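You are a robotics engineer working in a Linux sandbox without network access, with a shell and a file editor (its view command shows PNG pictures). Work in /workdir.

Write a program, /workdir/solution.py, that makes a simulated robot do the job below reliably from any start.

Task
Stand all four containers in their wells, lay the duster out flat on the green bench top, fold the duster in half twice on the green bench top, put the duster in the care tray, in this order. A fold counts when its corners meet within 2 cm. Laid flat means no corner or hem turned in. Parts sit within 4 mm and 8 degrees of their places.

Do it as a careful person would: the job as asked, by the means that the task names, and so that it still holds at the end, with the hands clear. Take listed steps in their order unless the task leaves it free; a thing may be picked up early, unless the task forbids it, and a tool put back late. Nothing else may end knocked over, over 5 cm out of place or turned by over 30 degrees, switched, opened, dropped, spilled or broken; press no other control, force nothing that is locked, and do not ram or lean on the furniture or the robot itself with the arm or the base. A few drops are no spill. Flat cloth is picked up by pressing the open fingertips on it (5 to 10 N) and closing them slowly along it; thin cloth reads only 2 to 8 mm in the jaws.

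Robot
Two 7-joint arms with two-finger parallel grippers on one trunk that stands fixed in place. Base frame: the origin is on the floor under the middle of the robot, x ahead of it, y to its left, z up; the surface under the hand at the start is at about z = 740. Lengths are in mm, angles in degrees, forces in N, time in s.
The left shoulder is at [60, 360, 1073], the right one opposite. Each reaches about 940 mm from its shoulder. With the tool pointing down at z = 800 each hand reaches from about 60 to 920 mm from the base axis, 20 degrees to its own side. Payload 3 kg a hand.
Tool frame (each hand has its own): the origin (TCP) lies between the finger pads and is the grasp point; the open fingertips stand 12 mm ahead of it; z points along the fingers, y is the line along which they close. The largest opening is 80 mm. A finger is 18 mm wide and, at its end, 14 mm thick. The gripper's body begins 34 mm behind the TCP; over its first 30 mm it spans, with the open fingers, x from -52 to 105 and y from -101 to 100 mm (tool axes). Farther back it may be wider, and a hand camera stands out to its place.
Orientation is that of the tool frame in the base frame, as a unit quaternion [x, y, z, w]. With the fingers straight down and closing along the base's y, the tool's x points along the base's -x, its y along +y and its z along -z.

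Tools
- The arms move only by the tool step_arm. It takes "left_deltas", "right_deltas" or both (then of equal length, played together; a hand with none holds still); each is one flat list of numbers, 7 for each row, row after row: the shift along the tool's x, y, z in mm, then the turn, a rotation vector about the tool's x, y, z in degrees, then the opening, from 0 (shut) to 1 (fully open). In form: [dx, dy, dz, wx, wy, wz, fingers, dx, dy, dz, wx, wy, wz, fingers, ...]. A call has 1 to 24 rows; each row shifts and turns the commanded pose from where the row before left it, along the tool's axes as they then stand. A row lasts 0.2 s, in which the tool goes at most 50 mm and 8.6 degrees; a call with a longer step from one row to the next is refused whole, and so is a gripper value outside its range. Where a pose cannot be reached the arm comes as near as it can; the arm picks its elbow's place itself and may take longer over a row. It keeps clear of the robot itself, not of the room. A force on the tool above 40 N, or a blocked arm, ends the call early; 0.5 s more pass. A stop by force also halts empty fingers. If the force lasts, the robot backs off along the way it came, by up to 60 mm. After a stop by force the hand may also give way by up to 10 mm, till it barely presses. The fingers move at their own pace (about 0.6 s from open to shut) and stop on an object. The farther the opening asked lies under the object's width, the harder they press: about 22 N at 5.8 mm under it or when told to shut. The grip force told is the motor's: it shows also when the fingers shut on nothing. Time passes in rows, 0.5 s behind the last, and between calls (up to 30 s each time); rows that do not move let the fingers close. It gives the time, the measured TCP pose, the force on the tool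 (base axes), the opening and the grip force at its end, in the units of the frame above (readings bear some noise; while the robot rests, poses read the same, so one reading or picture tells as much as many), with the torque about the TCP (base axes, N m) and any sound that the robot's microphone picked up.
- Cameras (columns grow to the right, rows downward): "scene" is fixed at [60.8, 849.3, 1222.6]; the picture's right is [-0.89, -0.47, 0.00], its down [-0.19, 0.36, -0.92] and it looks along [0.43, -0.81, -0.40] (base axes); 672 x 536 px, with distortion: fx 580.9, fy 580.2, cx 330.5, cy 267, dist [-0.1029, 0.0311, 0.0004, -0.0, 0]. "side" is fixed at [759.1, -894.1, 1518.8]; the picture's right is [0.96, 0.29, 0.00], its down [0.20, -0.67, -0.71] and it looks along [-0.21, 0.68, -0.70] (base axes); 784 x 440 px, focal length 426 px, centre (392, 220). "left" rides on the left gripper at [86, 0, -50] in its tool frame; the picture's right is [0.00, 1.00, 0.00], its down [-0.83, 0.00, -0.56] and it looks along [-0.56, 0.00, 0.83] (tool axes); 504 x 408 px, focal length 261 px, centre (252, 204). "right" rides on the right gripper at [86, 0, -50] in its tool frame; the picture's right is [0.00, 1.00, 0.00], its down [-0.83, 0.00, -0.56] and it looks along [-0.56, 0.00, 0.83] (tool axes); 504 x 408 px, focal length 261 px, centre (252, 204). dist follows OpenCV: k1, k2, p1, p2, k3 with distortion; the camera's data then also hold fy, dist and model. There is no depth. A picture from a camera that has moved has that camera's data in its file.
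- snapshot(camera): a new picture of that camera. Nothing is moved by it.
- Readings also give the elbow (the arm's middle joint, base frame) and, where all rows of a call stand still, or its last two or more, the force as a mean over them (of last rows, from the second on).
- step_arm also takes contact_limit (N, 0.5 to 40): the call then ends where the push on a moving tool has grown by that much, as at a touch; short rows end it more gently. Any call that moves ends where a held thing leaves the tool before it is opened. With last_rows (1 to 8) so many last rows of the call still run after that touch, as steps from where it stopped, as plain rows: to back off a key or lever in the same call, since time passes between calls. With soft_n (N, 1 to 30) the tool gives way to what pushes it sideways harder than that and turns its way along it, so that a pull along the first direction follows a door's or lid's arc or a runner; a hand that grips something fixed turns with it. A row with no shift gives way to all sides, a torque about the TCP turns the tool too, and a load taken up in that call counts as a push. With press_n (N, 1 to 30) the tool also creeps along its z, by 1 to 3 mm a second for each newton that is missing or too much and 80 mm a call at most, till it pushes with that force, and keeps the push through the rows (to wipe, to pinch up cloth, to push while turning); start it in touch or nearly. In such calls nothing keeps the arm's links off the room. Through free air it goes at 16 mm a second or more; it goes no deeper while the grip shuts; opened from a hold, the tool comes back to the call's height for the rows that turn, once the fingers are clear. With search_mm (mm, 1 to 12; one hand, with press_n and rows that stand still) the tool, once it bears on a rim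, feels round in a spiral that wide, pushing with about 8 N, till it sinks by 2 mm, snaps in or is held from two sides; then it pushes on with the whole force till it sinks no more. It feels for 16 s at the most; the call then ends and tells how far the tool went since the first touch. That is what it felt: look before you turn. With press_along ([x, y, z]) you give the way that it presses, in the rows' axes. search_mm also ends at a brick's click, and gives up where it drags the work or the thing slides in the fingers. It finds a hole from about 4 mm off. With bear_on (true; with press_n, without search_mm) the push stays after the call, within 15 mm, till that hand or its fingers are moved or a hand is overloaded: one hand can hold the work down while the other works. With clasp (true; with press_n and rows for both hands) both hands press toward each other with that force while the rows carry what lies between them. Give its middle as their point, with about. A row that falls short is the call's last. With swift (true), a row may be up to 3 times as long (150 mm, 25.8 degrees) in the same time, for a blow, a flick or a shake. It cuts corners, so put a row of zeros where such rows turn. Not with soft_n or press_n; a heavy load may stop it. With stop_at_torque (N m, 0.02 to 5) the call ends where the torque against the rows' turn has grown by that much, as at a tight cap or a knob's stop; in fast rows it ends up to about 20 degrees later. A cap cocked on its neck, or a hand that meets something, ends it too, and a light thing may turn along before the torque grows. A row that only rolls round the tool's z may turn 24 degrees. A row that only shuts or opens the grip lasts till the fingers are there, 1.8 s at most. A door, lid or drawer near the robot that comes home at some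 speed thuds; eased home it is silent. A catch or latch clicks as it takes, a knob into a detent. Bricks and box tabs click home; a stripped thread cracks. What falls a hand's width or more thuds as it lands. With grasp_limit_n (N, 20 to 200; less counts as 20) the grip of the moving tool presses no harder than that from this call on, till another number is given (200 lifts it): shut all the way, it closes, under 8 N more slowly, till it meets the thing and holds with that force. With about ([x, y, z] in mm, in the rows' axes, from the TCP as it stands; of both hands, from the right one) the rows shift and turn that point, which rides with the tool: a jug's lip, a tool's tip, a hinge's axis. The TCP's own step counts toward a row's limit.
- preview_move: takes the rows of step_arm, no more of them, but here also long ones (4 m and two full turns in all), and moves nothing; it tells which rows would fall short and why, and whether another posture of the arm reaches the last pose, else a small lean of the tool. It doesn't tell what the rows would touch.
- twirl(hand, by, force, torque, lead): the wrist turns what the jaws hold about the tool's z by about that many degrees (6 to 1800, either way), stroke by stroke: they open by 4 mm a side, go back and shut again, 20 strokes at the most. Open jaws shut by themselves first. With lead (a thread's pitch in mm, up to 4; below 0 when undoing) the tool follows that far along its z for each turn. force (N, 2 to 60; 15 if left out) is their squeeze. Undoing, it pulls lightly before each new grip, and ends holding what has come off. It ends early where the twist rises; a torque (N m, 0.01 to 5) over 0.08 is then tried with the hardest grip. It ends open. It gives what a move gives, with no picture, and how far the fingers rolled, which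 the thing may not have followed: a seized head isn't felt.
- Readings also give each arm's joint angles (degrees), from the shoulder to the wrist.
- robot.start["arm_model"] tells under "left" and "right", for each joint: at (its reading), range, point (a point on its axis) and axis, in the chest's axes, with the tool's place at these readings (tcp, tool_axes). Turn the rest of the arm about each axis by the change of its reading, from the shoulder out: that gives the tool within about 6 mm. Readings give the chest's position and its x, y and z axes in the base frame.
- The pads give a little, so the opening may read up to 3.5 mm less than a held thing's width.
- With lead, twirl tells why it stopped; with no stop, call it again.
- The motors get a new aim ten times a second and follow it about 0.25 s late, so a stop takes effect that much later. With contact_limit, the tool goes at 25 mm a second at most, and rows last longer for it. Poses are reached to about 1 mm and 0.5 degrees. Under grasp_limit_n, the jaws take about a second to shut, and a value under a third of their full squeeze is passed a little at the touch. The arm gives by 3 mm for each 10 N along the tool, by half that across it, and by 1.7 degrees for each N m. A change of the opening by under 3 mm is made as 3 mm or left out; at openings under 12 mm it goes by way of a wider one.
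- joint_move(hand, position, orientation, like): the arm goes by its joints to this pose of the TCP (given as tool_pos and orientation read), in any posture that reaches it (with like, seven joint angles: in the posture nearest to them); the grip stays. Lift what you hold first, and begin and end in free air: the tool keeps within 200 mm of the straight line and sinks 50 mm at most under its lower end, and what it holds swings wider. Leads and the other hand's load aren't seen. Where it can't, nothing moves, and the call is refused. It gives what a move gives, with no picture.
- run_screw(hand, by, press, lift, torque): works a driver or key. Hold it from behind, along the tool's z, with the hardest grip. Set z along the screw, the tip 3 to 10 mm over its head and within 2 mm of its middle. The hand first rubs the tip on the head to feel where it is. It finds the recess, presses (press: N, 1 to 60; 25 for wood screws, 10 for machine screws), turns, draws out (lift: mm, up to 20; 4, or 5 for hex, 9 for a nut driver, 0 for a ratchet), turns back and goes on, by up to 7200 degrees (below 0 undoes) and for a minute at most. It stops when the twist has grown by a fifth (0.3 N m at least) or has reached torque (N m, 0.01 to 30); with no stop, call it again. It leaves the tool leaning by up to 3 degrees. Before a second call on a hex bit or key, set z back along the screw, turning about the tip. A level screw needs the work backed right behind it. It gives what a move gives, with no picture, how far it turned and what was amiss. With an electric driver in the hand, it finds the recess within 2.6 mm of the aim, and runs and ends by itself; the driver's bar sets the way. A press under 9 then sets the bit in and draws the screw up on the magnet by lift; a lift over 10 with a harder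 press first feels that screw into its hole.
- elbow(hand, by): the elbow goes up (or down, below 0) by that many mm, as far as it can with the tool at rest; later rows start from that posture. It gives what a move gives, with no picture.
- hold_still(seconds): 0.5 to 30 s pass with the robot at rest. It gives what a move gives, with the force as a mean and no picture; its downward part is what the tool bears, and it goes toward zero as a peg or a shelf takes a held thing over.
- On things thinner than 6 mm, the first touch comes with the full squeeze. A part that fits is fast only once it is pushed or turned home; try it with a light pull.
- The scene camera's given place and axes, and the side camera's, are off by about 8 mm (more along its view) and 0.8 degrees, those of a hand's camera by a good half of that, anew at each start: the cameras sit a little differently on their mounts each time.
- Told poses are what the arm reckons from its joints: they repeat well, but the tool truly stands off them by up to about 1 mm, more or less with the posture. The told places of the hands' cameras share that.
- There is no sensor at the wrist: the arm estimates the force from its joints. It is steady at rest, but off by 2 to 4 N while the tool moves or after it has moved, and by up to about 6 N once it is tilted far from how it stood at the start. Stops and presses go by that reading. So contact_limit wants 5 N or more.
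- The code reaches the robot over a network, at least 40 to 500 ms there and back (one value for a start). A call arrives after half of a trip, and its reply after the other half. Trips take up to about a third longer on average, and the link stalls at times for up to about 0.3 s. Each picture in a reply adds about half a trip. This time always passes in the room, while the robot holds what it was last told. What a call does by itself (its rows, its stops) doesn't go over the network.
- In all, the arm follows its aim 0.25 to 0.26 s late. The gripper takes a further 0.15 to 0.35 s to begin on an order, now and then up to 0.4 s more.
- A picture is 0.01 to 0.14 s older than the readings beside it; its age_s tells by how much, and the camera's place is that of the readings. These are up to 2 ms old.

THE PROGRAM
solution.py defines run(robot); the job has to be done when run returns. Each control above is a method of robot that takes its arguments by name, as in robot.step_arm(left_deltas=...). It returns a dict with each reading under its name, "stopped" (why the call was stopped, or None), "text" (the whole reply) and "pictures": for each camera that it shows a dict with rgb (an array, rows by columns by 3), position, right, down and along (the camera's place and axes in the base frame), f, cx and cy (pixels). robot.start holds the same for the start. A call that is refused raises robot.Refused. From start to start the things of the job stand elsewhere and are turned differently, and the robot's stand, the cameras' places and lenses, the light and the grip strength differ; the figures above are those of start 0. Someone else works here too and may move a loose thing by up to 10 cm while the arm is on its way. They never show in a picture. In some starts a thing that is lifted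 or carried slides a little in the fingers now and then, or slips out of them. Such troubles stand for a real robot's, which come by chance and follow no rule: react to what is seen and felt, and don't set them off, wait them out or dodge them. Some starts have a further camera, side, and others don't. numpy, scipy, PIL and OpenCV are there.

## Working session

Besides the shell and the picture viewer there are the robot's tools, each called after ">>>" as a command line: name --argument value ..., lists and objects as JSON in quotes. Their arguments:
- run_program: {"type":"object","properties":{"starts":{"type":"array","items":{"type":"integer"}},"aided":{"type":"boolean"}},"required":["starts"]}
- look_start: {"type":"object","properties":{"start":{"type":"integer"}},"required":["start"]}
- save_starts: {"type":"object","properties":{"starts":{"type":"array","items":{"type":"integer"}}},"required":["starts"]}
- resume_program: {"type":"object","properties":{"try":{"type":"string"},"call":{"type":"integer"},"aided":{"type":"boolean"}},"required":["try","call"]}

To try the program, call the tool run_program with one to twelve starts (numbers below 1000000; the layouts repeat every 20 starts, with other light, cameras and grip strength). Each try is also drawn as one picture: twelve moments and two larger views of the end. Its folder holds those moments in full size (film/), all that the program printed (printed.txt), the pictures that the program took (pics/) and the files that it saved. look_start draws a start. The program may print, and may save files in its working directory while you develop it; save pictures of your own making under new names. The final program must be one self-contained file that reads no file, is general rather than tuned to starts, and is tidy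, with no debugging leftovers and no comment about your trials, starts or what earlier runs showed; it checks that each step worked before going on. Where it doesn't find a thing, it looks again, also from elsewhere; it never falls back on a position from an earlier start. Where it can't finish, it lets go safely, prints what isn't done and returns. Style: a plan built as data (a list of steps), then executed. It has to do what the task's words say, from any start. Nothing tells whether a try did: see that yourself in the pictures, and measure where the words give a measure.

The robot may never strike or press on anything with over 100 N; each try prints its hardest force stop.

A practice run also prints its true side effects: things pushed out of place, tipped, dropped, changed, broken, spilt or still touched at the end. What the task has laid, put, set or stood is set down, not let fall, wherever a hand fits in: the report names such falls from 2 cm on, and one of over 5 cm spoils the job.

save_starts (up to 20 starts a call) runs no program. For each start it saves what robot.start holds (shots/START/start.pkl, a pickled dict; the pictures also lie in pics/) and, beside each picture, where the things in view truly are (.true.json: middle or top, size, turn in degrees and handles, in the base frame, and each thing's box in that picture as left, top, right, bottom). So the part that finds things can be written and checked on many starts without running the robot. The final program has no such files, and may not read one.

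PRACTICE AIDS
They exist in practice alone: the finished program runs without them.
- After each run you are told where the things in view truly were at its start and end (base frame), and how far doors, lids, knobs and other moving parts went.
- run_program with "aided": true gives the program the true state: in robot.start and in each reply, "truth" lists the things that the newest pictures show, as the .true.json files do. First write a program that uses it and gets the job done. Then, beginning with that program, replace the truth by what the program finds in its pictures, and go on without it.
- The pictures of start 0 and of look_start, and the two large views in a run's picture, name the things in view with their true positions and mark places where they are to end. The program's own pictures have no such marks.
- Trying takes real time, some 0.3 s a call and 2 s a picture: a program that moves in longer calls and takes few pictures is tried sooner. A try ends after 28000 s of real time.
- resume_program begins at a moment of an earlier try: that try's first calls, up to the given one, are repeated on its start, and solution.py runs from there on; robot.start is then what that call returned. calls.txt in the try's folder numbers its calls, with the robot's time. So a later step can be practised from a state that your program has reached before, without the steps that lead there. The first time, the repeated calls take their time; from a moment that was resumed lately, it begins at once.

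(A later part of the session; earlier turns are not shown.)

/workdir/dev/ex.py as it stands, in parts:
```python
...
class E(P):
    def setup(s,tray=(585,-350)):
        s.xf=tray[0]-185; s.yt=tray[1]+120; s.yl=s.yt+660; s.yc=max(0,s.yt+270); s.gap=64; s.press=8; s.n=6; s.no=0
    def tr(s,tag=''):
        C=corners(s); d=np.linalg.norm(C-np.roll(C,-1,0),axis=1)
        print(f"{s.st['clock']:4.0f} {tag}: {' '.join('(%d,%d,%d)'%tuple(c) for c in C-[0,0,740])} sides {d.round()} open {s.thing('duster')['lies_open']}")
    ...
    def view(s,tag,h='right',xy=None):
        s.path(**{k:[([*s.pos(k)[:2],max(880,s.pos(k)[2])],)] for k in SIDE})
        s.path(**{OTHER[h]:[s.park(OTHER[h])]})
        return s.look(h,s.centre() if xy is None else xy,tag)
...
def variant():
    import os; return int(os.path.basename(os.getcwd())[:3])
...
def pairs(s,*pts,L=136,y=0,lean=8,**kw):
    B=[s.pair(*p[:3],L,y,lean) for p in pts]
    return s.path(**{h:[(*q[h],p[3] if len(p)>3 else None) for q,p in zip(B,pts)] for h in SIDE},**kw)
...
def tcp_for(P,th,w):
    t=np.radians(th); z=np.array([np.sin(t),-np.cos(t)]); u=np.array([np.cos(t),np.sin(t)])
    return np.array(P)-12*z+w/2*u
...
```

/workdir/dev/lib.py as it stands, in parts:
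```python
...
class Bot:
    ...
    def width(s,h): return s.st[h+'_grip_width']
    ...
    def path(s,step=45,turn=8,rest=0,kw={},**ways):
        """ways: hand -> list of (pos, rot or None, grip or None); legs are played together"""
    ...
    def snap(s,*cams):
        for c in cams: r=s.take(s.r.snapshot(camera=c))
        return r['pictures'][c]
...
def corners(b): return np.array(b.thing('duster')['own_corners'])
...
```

View /workdir/dev/v.png

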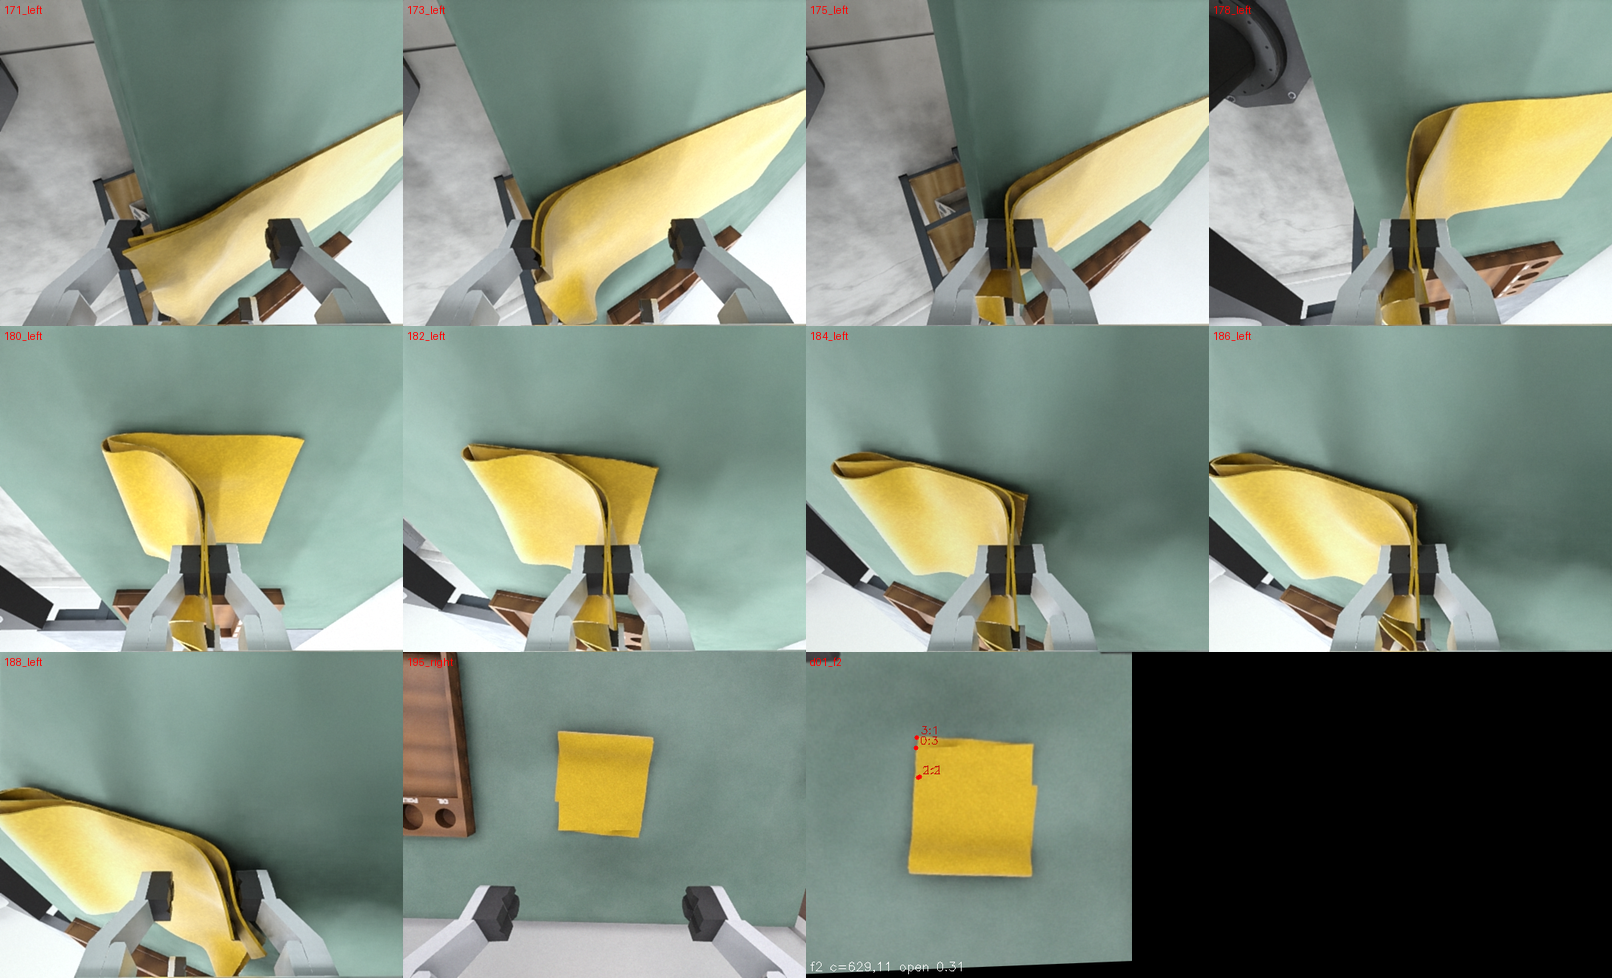

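```bash
cd /workdir; grep -n -v preview runs/045_start4/calls.txt | sed -n '117,128p' | tr '\n' ';'; cat >> dev/ex.py <<'E'
def scoop(s,th=20,w=80,L=136,y=0,dx=0):
    xf=s.xf+dx; g=w/80
    def at(P,ww=w,gg=None): return (*tcp_for(P,th,ww),th,g if gg is None else gg)
    s.pairs(at((xf-35,790)),at((xf-35,721)),L=L,y=y,step=30,rest=1)
    s.pairs(at((xf-17,721)),at((xf-3,742)),at((xf+1,747)),L=L,y=y,step=6,rest=1)
    s.snap('left'); s.tr('raised')
    ws=[w,w]+list(np.linspace(w,3,9)[1:]); gs=list(np.linspace(w,0,9)[1:]/80)+[0,0]
    s.pairs(*[at((xf+1,747),a,b) for a,b in zip(ws,gs)],L=L,y=y,rest=1)
    s.snap('left'); s.tr('shut')
    print('w',s.width('left'),s.width('right'))
E.scoop=scoop
E
cat > solution.py <<'E'
import sys; sys.path.insert(0,'/workdir/dev')
from ex import *
def run(robot):
    b=E(robot); b.setup(); xf=b.xf=390; y=3; L=134
    b.scoop(y=y,L=L,dx=[0,-5][variant()-46])
    b.pairs((xf-22,768,20),y=y,L=L,step=10,rest=1); b.snap('left'); b.tr('pulled')
    far=corners(b)[1:3,0].mean(); ell=far-(xf-22); xr=far+ell-316-22; print('ell',ell)
    b.pairs((xf+10,815,15),(xf+55,850,10),(xf+135,860,0),(xr-90,850,0),(xr-30,815,0),y=y,L=L,step=20,rest=1); b.snap('left'); b.tr('carry')
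    b.pairs((xr-8,788,0),(xr,768,0),y=y,L=L,step=15,rest=1); b.snap('left'); b.tr('down')
    b.pairs((xr,768,0,.35),y=y,L=L,rest=2); b.snap('left'); b.tr('open')
    b.pairs((xr+30,772,0),(xr+40,850,0),y=y,L=L,step=20); b.pairs((550,900,0),L=320)
    b.view('f2')
E
```

```text
117:117 299.4 s snapshot;118:118 302.0 s step_arm;119:119 305.3 s step_arm;120:120 308.2 s step_arm;121:121 311.2 s step_arm;122:122 311.7 s snapshot;123:123 313.4 s step_arm;124:124 316.9 s step_arm;125:125 318.5 s step_arm;126:126 319.0 s snapshot;127:127 322.1 s step_arm;128:128 324.2 s step_arm;
```

>>> resume_program --try "045_start4" --call 126 --aided true

```text
start 4: the program ran to its end; ended at 355 s after 19 calls; force stops 0; side effects: none; picture: runs/046_start4/film.png
truly, at the start (base frame, mm): light oil bottle middle [764.0, 28.0, 790.0], turned -125.0 degrees; metal polish pot middle [679.0, 311.0, 766.0], turned -30.0 degrees; grease tub middle [585.0, 169.0, 770.0], turned 25.0 degrees; wax stick middle [575.0, 347.0, 771.0], turned -132.0 degrees; duster middle [690.0, -43.0, 760.0], its own corners [[676.0, -68.0, 741.0], [673.0, 66.0, 742.0], [662.0, -48.0, 817.0], [657.0, -173.0, 741.0]], 23% lying open; green bench top top [660.0, -35.0, 740.0], turned 90.0 degrees; care tray top [554.0, -350.0, 748.0], turned 90.0 degrees; care tray middle [585.0, -350.0, 754.0], turned -90.0 degrees
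truly, at the end (base frame, mm): light oil bottle middle [430.0, 403.0, 790.0], turned -126.0 degrees; metal polish pot middle [597.0, 406.0, 766.0], turned -30.0 degrees; grease tub middle [523.0, 404.0, 770.0], turned 26.0 degrees; wax stick middle [481.0, 405.0, 771.0], turned -134.0 degrees; duster middle [561.0, 10.0, 745.0], its own corners [[608.0, 85.0, 746.0], [640.0, 88.0, 742.0], [640.0, 89.0, 744.0], [624.0, 86.0, 745.0]], 27% lying open; green bench top top [660.0, -35.0, 740.0], turned 90.0 degrees; care tray top [554.0, -350.0, 748.0], turned 90.0 degrees; light switch rocker middle [933.0, 250.0, 1193.0], turned to 7.0 degrees (shut -7.0, open 7.0)
truly, parts that move: light switch rocker turns from -7 (shut) to 7 (open) degrees: 7 at the start, 7 to 7 on the way, 7 at the end
 325 raised: (387,82,21) (690,79,1) (688,81,6) (387,82,27) sides [304.   6. 302.   6.] open 0.5
 329 shut: (387,79,25) (685,68,1) (683,70,7) (386,79,30) sides [299.   7. 298.   5.] open 0.49
w 3.2 3.2
 331 pulled: (366,80,30) (646,85,2) (645,86,5) (365,80,35) sides [281.   3. 282.   5.] open 0.47
ell 277.5
 336 carry: (555,80,79) (644,85,2) (644,86,4) (556,80,83) sides [118.   2. 118.   4.] open 0.28
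 339 down: (585,80,35) (642,86,2) (642,87,5) (586,80,39) sides [66.  3. 66.  4.] open 0.27
 341 open: (595,80,31) (640,88,2) (640,89,5) (597,71,41) sides [54.  3. 59. 14.] open 0.27
 354 f2: (608,85,6) (640,88,2) (640,89,4) (624,86,5) sides [32.  2. 16. 16.] open 0.27
```

>>> resume_program --try "045_start4" --call 126 --aided true

```text
start 4: the program ran to its end; ended at 355 s after 19 calls; force stops 0; side effects: none; picture: runs/047_start4/film.png
truly, at the start (base frame, mm): light oil bottle middle [764.0, 28.0, 790.0], turned -125.0 degrees; metal polish pot middle [679.0, 311.0, 766.0], turned -30.0 degrees; grease tub middle [585.0, 169.0, 770.0], turned 25.0 degrees; wax stick middle [575.0, 347.0, 771.0], turned -132.0 degrees; duster middle [690.0, -43.0, 760.0], its own corners [[676.0, -68.0, 741.0], [673.0, 66.0, 742.0], [662.0, -48.0, 817.0], [657.0, -173.0, 741.0]], 23% lying open; green bench top top [660.0, -35.0, 740.0], turned 90.0 degrees; care tray top [554.0, -350.0, 748.0], turned 90.0 degrees; care tray middle [585.0, -350.0, 754.0], turned -90.0 degrees
truly, at the end (base frame, mm): light oil bottle middle [430.0, 403.0, 790.0], turned -126.0 degrees; metal polish pot middle [597.0, 406.0, 766.0], turned -30.0 degrees; grease tub middle [523.0, 404.0, 770.0], turned 26.0 degrees; wax stick middle [481.0, 405.0, 771.0], turned -134.0 degrees; duster middle [583.0, 4.0, 745.0], its own corners [[639.0, 83.0, 755.0], [663.0, 69.0, 741.0], [661.0, 71.0, 746.0], [657.0, 82.0, 742.0]], 28% lying open; green bench top top [660.0, -35.0, 740.0], turned 90.0 degrees; care tray top [554.0, -350.0, 748.0], turned 90.0 degrees; light switch rocker middle [933.0, 250.0, 1193.0], turned to 7.0 degrees (shut -7.0, open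 7.0)
truly, parts that move: light switch rocker turns from -7 (shut) to 7 (open) degrees: 7 at the start, 7 to 7 on the way, 7 at the end
 325 raised: (384,83,16) (690,79,1) (688,81,6) (382,83,24) sides [306.   6. 307.   8.] open 0.5
 330 shut: (383,80,19) (681,65,1) (679,67,7) (382,81,26) sides [299.   7. 298.   7.] open 0.49
w 3.2 3.6
 332 pulled: (367,80,27) (663,68,1) (661,70,6) (366,80,34) sides [297.   6. 296.   7.] open 0.49
ell 294.0
 337 carry: (588,81,75) (663,68,1) (660,71,6) (589,81,82) sides [106.   7. 104.   7.] open 0.27
 340 down: (618,80,30) (663,68,2) (660,71,10) (619,80,37) sides [54.  9. 50.  7.] open 0.27
 342 open: (628,80,29) (663,69,1) (660,71,9) (630,78,36) sides [46.  9. 41.  8.] open 0.27
 354 f2: (639,83,15) (663,69,1) (661,71,6) (657,82,2) sides [31.  6. 12. 22.] open 0.28
```

```bash
cd /workdir; python - <<'E'
from PIL import Image
import glob
M=Image.new('RGB',(1920,600))
for j,r in enumerate(['046','047']):
    fs=sorted(glob.glob(f'runs/{r}_start4/pics/1*_left.png'))[1:]; fs=[fs[i] for i in(0,1,3,4,5)]+glob.glob(f'runs/{r}_start4/d01*')
    for i,f in enumerate(fs):
        M.paste(Image.open(f).crop((80,108,400,408) if i<5 else (60,70,380,370)),(i*320,j*300))
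M.save('dev/v.png')
E
```

```text
(no output)
```

View /workdir/dev/v.png

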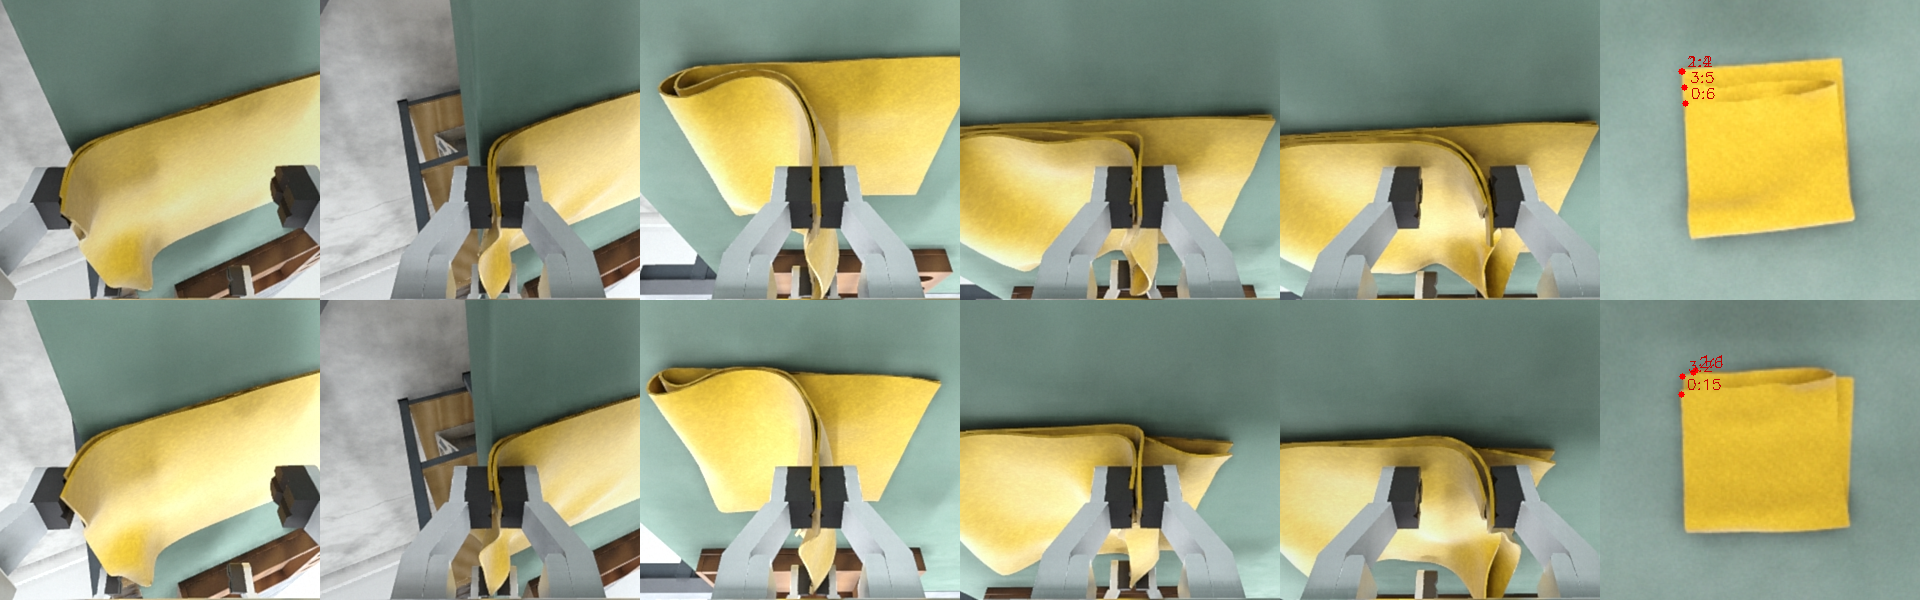

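```bash
cd /workdir; ls; ls runs | tail -20; cat solution.py; cat dev/lib.py; cat dev/geo.py
```

```text
dev
pics
runs
shots
solution.py
start0
028_start4
029_start4
030_start4
031_start4
032_start4
033_start4
034_start4
035_start4
036_start4
037_start4
038_start4
039_start4
040_start4
041_start4
042_start4
043_start4
044_start4
045_start4
046_start4
047_start4
import sys; sys.path.insert(0,'/workdir/dev')
from ex import *
def run(robot):
    b=E(robot); b.setup(); xf=b.xf=390; y=3; L=134
    b.scoop(y=y,L=L,dx=[0,-5][variant()-46])
    b.pairs((xf-22,768,20),y=y,L=L,step=10,rest=1); b.snap('left'); b.tr('pulled')
    far=corners(b)[1:3,0].mean(); ell=far-(xf-22); xr=far+ell-316-22; print('ell',ell)
    b.pairs((xf+10,815,15),(xf+55,850,10),(xf+135,860,0),(xr-90,850,0),(xr-30,815,0),y=y,L=L,step=20,rest=1); b.snap('left'); b.tr('carry')
    b.pairs((xr-8,788,0),(xr,768,0),y=y,L=L,step=15,rest=1); b.snap('left'); b.tr('down')
    b.pairs((xr,768,0,.35),y=y,L=L,rest=2); b.snap('left'); b.tr('open')
    b.pairs((xr+30,772,0),(xr+40,850,0),y=y,L=L,step=20); b.pairs((550,900,0),L=320)
    b.view('f2')
import numpy as np, time
from scipy.spatial.transform import Rotation as Rot
np.set_printoptions(precision=1,suppress=True,linewidth=170)
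BENCH=740.; T0=time.time()
DOWN=Rot.from_quat([0,1,0,0])
def ori(yaw=0,pitch=0,roll=0):
    """yaw about base z; pitch>0 swings the fingers away from the camera side; roll about tool x"""
    return Rot.from_euler('z',yaw,degrees=True)*DOWN*Rot.from_euler('y',-pitch,degrees=True)*Rot.from_euler('x',roll,degrees=True)
class Bot:
    def __init__(s,robot):
        s.r=robot; s.st=dict(robot.start)
        if 'left_tool_pos' not in s.st: s.take(robot.hold_still(seconds=.5))
        s.grip={h:(1. if s.st[h+'_grip_width']>75 else 0. if s.st[h+'_gripper_force']>5 else s.st[h+'_grip_width']/80) for h in('left','right')}
    def take(s,r):
        s.st.update(r)
        if r.get('stopped') and 'as much as was asked' not in r['stopped']: print('   stopped:',r['stopped'])
        return r
    def pos(s,h): return np.array(s.st[h+'_tool_pos'],float)
    def rot(s,h): return Rot.from_quat(s.st[h+'_orientation'])
    def force(s,h): return np.array(s.st[h+'_contact_force'],float)
    def width(s,h): return s.st[h+'_grip_width']
    def thing(s,n): return [t for t in s.st['truth'] if t['name']==n][-1]
    def rows(s,h,poses):
        p,R=s.pos(h),s.rot(h); out=[]
        for q,Q,g in poses:
            out.append([*R.inv().apply(q-p),*(R.inv()*Q).as_rotvec(degrees=True),g]); p,R=q,Q
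        return out
    def path(s,step=45,turn=8,rest=0,kw={},**ways):
        """ways: hand -> list of (pos, rot or None, grip or None); legs are played together"""
        n=len(next(iter(ways.values()))); cur={h:(s.pos(h),s.rot(h)) for h in ways}; poses={h:[] for h in ways}
        for i in range(n):
            tg={}; k=1
            for h in ways:
                w=list(ways[h][i])+[None,None]; p=cur[h][0] if w[0] is None else np.array(w[0],float); R=cur[h][1] if w[1] is None else w[1]
                if w[2] is not None: s.grip[h]=w[2]
                tg[h]=(p,R); k=max(k,np.ceil(np.linalg.norm(p-cur[h][0])/step),np.ceil(np.degrees((cur[h][1].inv()*R).magnitude())/turn))
            for h in ways:
                p0,R0=cur[h]; p,R=tg[h]; rv=(R0.inv()*R).as_rotvec()
                for j in range(1,int(k)+1): poses[h].append((p0+(p-p0)*j/k,R0*Rot.from_rotvec(rv*j/k),s.grip[h]))
                cur[h]=tg[h]
        for h in ways: poses[h]+=[poses[h][-1]]*rest
        rows={h:s.rows(h,poses[h]) for h in ways}
        N=len(next(iter(rows.values())))
        for a in range(0,N,24):
            r=s.take(s.r.step_arm(**{h+'_deltas':[float(v) for row in rows[h][a:a+24] for v in row] for h in ways},**kw))
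            if r['stopped']: break
        return r
    def go(s,h,p=None,R=None,g=None,step=45,turn=8,rest=0,**kw):
        return s.path(step=step,turn=turn,rest=rest,kw=kw,**{h:[(p,R,g)]})
    def snap(s,*cams):
        for c in cams: r=s.take(s.r.snapshot(camera=c))
        return r['pictures'][c]
    def show(s,tag=''):
        d=s.thing('duster'); C=np.array(d['own_corners'])-[0,0,740]
        print(f"{s.st['clock']:5.0f} {tag}: {' '.join('(%d,%d,%d)'%tuple(c) for c in C)} top {d['top_z']-740:.0f} open {d['lies_open']} w {s.width('left')},{s.width('right')} Fy {s.force('left')[1]},{s.force('right')[1]} rt {time.time()-T0:.0f}")
def corners(b): return np.array(b.thing('duster')['own_corners'])
def pinch(b,h,xy,yaw,g=.5,press=7,z0=None,n=6,pitch=0,above=850):
    R=ori(yaw,pitch)
    b.go(h,[*xy,max(above,b.pos(h)[2]-150)],R,g)
    b.go(h,[*xy,z0 or 762],step=30,rest=1)
    b.go(h,[*xy,748],step=3,contact_limit=5)
    z=b.pos(h)[2]
    rows=[0,0,0,0,0,0,g]*3
    for i in range(1,n+1): rows+=[0,0,0,0,0,0,g*(1-i/n)]
    rows+=[0]*7*2
    b.take(b.r.step_arm(**{h+'_deltas':rows},press_n=press)); b.grip[h]=0
    print('   pinch',h,'touch z',z,'->',b.pos(h),b.force(h),'w',b.width(h))
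def over(b,h,xy,z=1120,pitch=-22,yaw=0):
    R=ori(yaw,pitch); cam=np.array([xy[0],xy[1],z])-Rot.from_euler('z',yaw,degrees=True).apply([20,0,0])
    b.go(h,cam-R.apply([86,0,-50]),R,1); return b.snap(h)
import cv2
from PIL import Image
from geo import project
X0,X1,Y0,Y1=200,1000,-450,500
def yellow(rgb):
    f=cv2.GaussianBlur(rgb,(0,0),.7).astype(np.float32)+4; r,g,b=f[...,0],f[...,1],f[...,2]
    return ((r>g*.98)&(g>r*.7)&(b<g*.8)&(g>40)).astype(np.uint8)
def plan_view(p,img,z=741):
    X,Y=np.meshgrid(np.arange(X1,X0,-1.),np.arange(Y1,Y0,-1.),indexing='ij')
    uv=project(p,np.stack([X,Y,np.full_like(X,z)],-1)).astype(np.float32)
    return cv2.remap(img,uv[...,0]-.5,uv[...,1]-.5,cv2.INTER_LINEAR)
def px(q): return (int(round(Y1-q[1])),int(round(X1-q[0])))
def outline(p):
    m=plan_view(p,yellow(p['rgb'])*255)>127
    cs,_=cv2.findContours(m.astype(np.uint8),cv2.RETR_EXTERNAL,cv2.CHAIN_APPROX_NONE); c=max(cs,key=cv2.contourArea)[:,0]
    return np.stack([X1-c[:,1],Y1-c[:,0]],1).astype(float)
_n=[0]
def draw(b,p,tag,pts=()):
    im=plan_view(p,p['rgb']).copy(); C=corners(b)
    for i,c in enumerate(C):
        cv2.circle(im,px(c),3,(255,0,0),-1); cv2.putText(im,f'{i}:{c[2]-740:.0f}',px(c+[5,-5,0]),0,.5,(200,0,0),1)
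    for q in pts: cv2.drawMarker(im,px(q),(0,0,255),0,12,2)
    c=b.thing('duster')['centre']; u,v=px(c); im=np.pad(im,((250,250),(250,250),(0,0)))[v+30:v+470,u+30:u+470].copy()
    cv2.putText(im,f"{tag} c={c[0]:.0f},{c[1]:.0f} open {b.thing('duster')['lies_open']}",(5,430),0,.55,(255,255,255),1)
    _n[0]+=1; Image.fromarray(im).save(f'd{_n[0]:02d}_{tag}.png')
def pinch2(b,xy,yaw,g=.4,press=7,n=6,above=850,z0=762):
    H=list(xy)
    b.path(**{h:[([*xy[h],above],ori(yaw[h]),g)] for h in H})
    b.path(step=30,rest=1,**{h:[([*xy[h],z0],)] for h in H})
    for h in H:
        b.go(h,[*xy[h],748],step=3,contact_limit=5)
        rows=[0,0,0,0,0,0,g]*3
        for i in range(1,n+1): rows+=[0,0,0,0,0,0,g*(1-i/n)]
        rows+=[0]*7*2
        b.take(b.r.step_arm(**{h+'_deltas':rows},press_n=press)); b.grip[h]=0
        print('   pinch',h,b.pos(h),b.force(h),'w',b.width(h))
        b.go(h,b.pos(h)+[0,0,4])

def unit(v): return v/np.linalg.norm(v)
def ang(v): return np.degrees(np.arctan2(v[1],v[0]))
def dirv(a): return np.array([np.cos(np.radians(a)),np.sin(np.radians(a))])
def inside(o,q): return cv2.pointPolygonTest(o.astype(np.float32),(float(q[0]),float(q[1])),True)
def spot(o,target,ridge,gap=48,margin=5):
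    n=np.array([-ridge[1],ridge[0]]); best=None
    for dx in range(-60,61,2):
        for dy in range(-60,61,2):
            d=np.hypot(dx,dy)
            if best and d>=best[0]: continue
            q=target+[dx,dy]
            if all(inside(o,q+s*n*(gap/2+2))>=margin for s in(1,-1)): best=(d,q)
    return best[1]
def yaw_for(h,ridge):
    a=ang(ridge); c=-90 if h=='left' else 90
    return (a-c+90)%180-90+c
def close(b,h,g,press=7,n=10):
    rows=[0,0,0,0,0,0,g]*2
    for i in range(1,n+1): rows+=[0,0,0,0,0,0,g*(1-i/n)]
    rows+=[0]*7*2
    b.take(b.r.step_arm(**{h+'_deltas':rows},press_n=press)); b.grip[h]=0
def pinch(b,h,xy,yaw,g=.6,press=7,n=10,above=850,z0=762):
    b.go(h,[*xy,above],ori(yaw),g)
    b.go(h,[*xy,z0],step=30,rest=1)
    b.go(h,[*xy,748],step=3,contact_limit=5); z=b.pos(h)[2]
    close(b,h,g,press,n); w=b.width(h)
    b.go(h,b.pos(h)+[0,0,6],rest=1)
    print('   pinch',h,xy,'yaw %.0f'%yaw,'z',z,'w',w,b.width(h))
def both(b,*pts,step=30,**kw):
    """pts: (x,L,z) or (x,L,z,yc)"""
    return b.path(step=step,**{h:[([p[0],(p[3] if len(p)>3 else 0)+s*p[1]/2,p[2]],) for p in pts] for h,s in(('left',1),('right',-1))},**kw)
def stretch(b,L,Lmax,d=8):
    z=b.pos('left')[2]; x=b.pos('left')[0]
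    while L<Lmax:
        L+=d
        both(b,(x,L,z),rest=3); print('   L',round(L),b.force('left'),b.force('right'),b.width('left'),b.width('right'))
        if b.force('right')[1]-b.force('left')[1]>7: break
    return L
import numpy as np, cv2, json, pickle
from PIL import Image
def load(path):
    d=json.load(open(path.replace('.png','.json')))
    for k in('position','right','down','along','dist'):
        if k in d: d[k]=np.array(d[k],float)
    d['rgb']=np.array(Image.open(path).convert('RGB'))
    return d
def project(p,X):
    X=np.asarray(X,float)-p['position']
    z=X@p['along']; x=X@p['right']/z; y=X@p['down']/z
    if 'dist' in p:
        k1,k2,p1,p2,k3=p['dist']; r=x*x+y*y; s=1+r*(k1+r*(k2+r*k3))
        x,y=x*s+2*p1*x*y+p2*(r+2*x*x), y*s+p1*(r+2*y*y)+2*p2*x*y
    return np.stack([p['cx']+p['f']*x,p['cy']+p.get('fy',p['f'])*y],-1)
def rect(p,x0,x1,y0,y1,z,res=1.0):
    xs=np.arange(x1,x0,-res); ys=np.arange(y1,y0,-res)
    X,Y=np.meshgrid(xs,ys,indexing='ij')
    uv=project(p,np.stack([X,Y,np.full_like(X,z)],-1)).astype(np.float32)
    return cv2.remap(p['rgb'],uv[...,0]-.5,uv[...,1]-.5,cv2.INTER_CUBIC)
```

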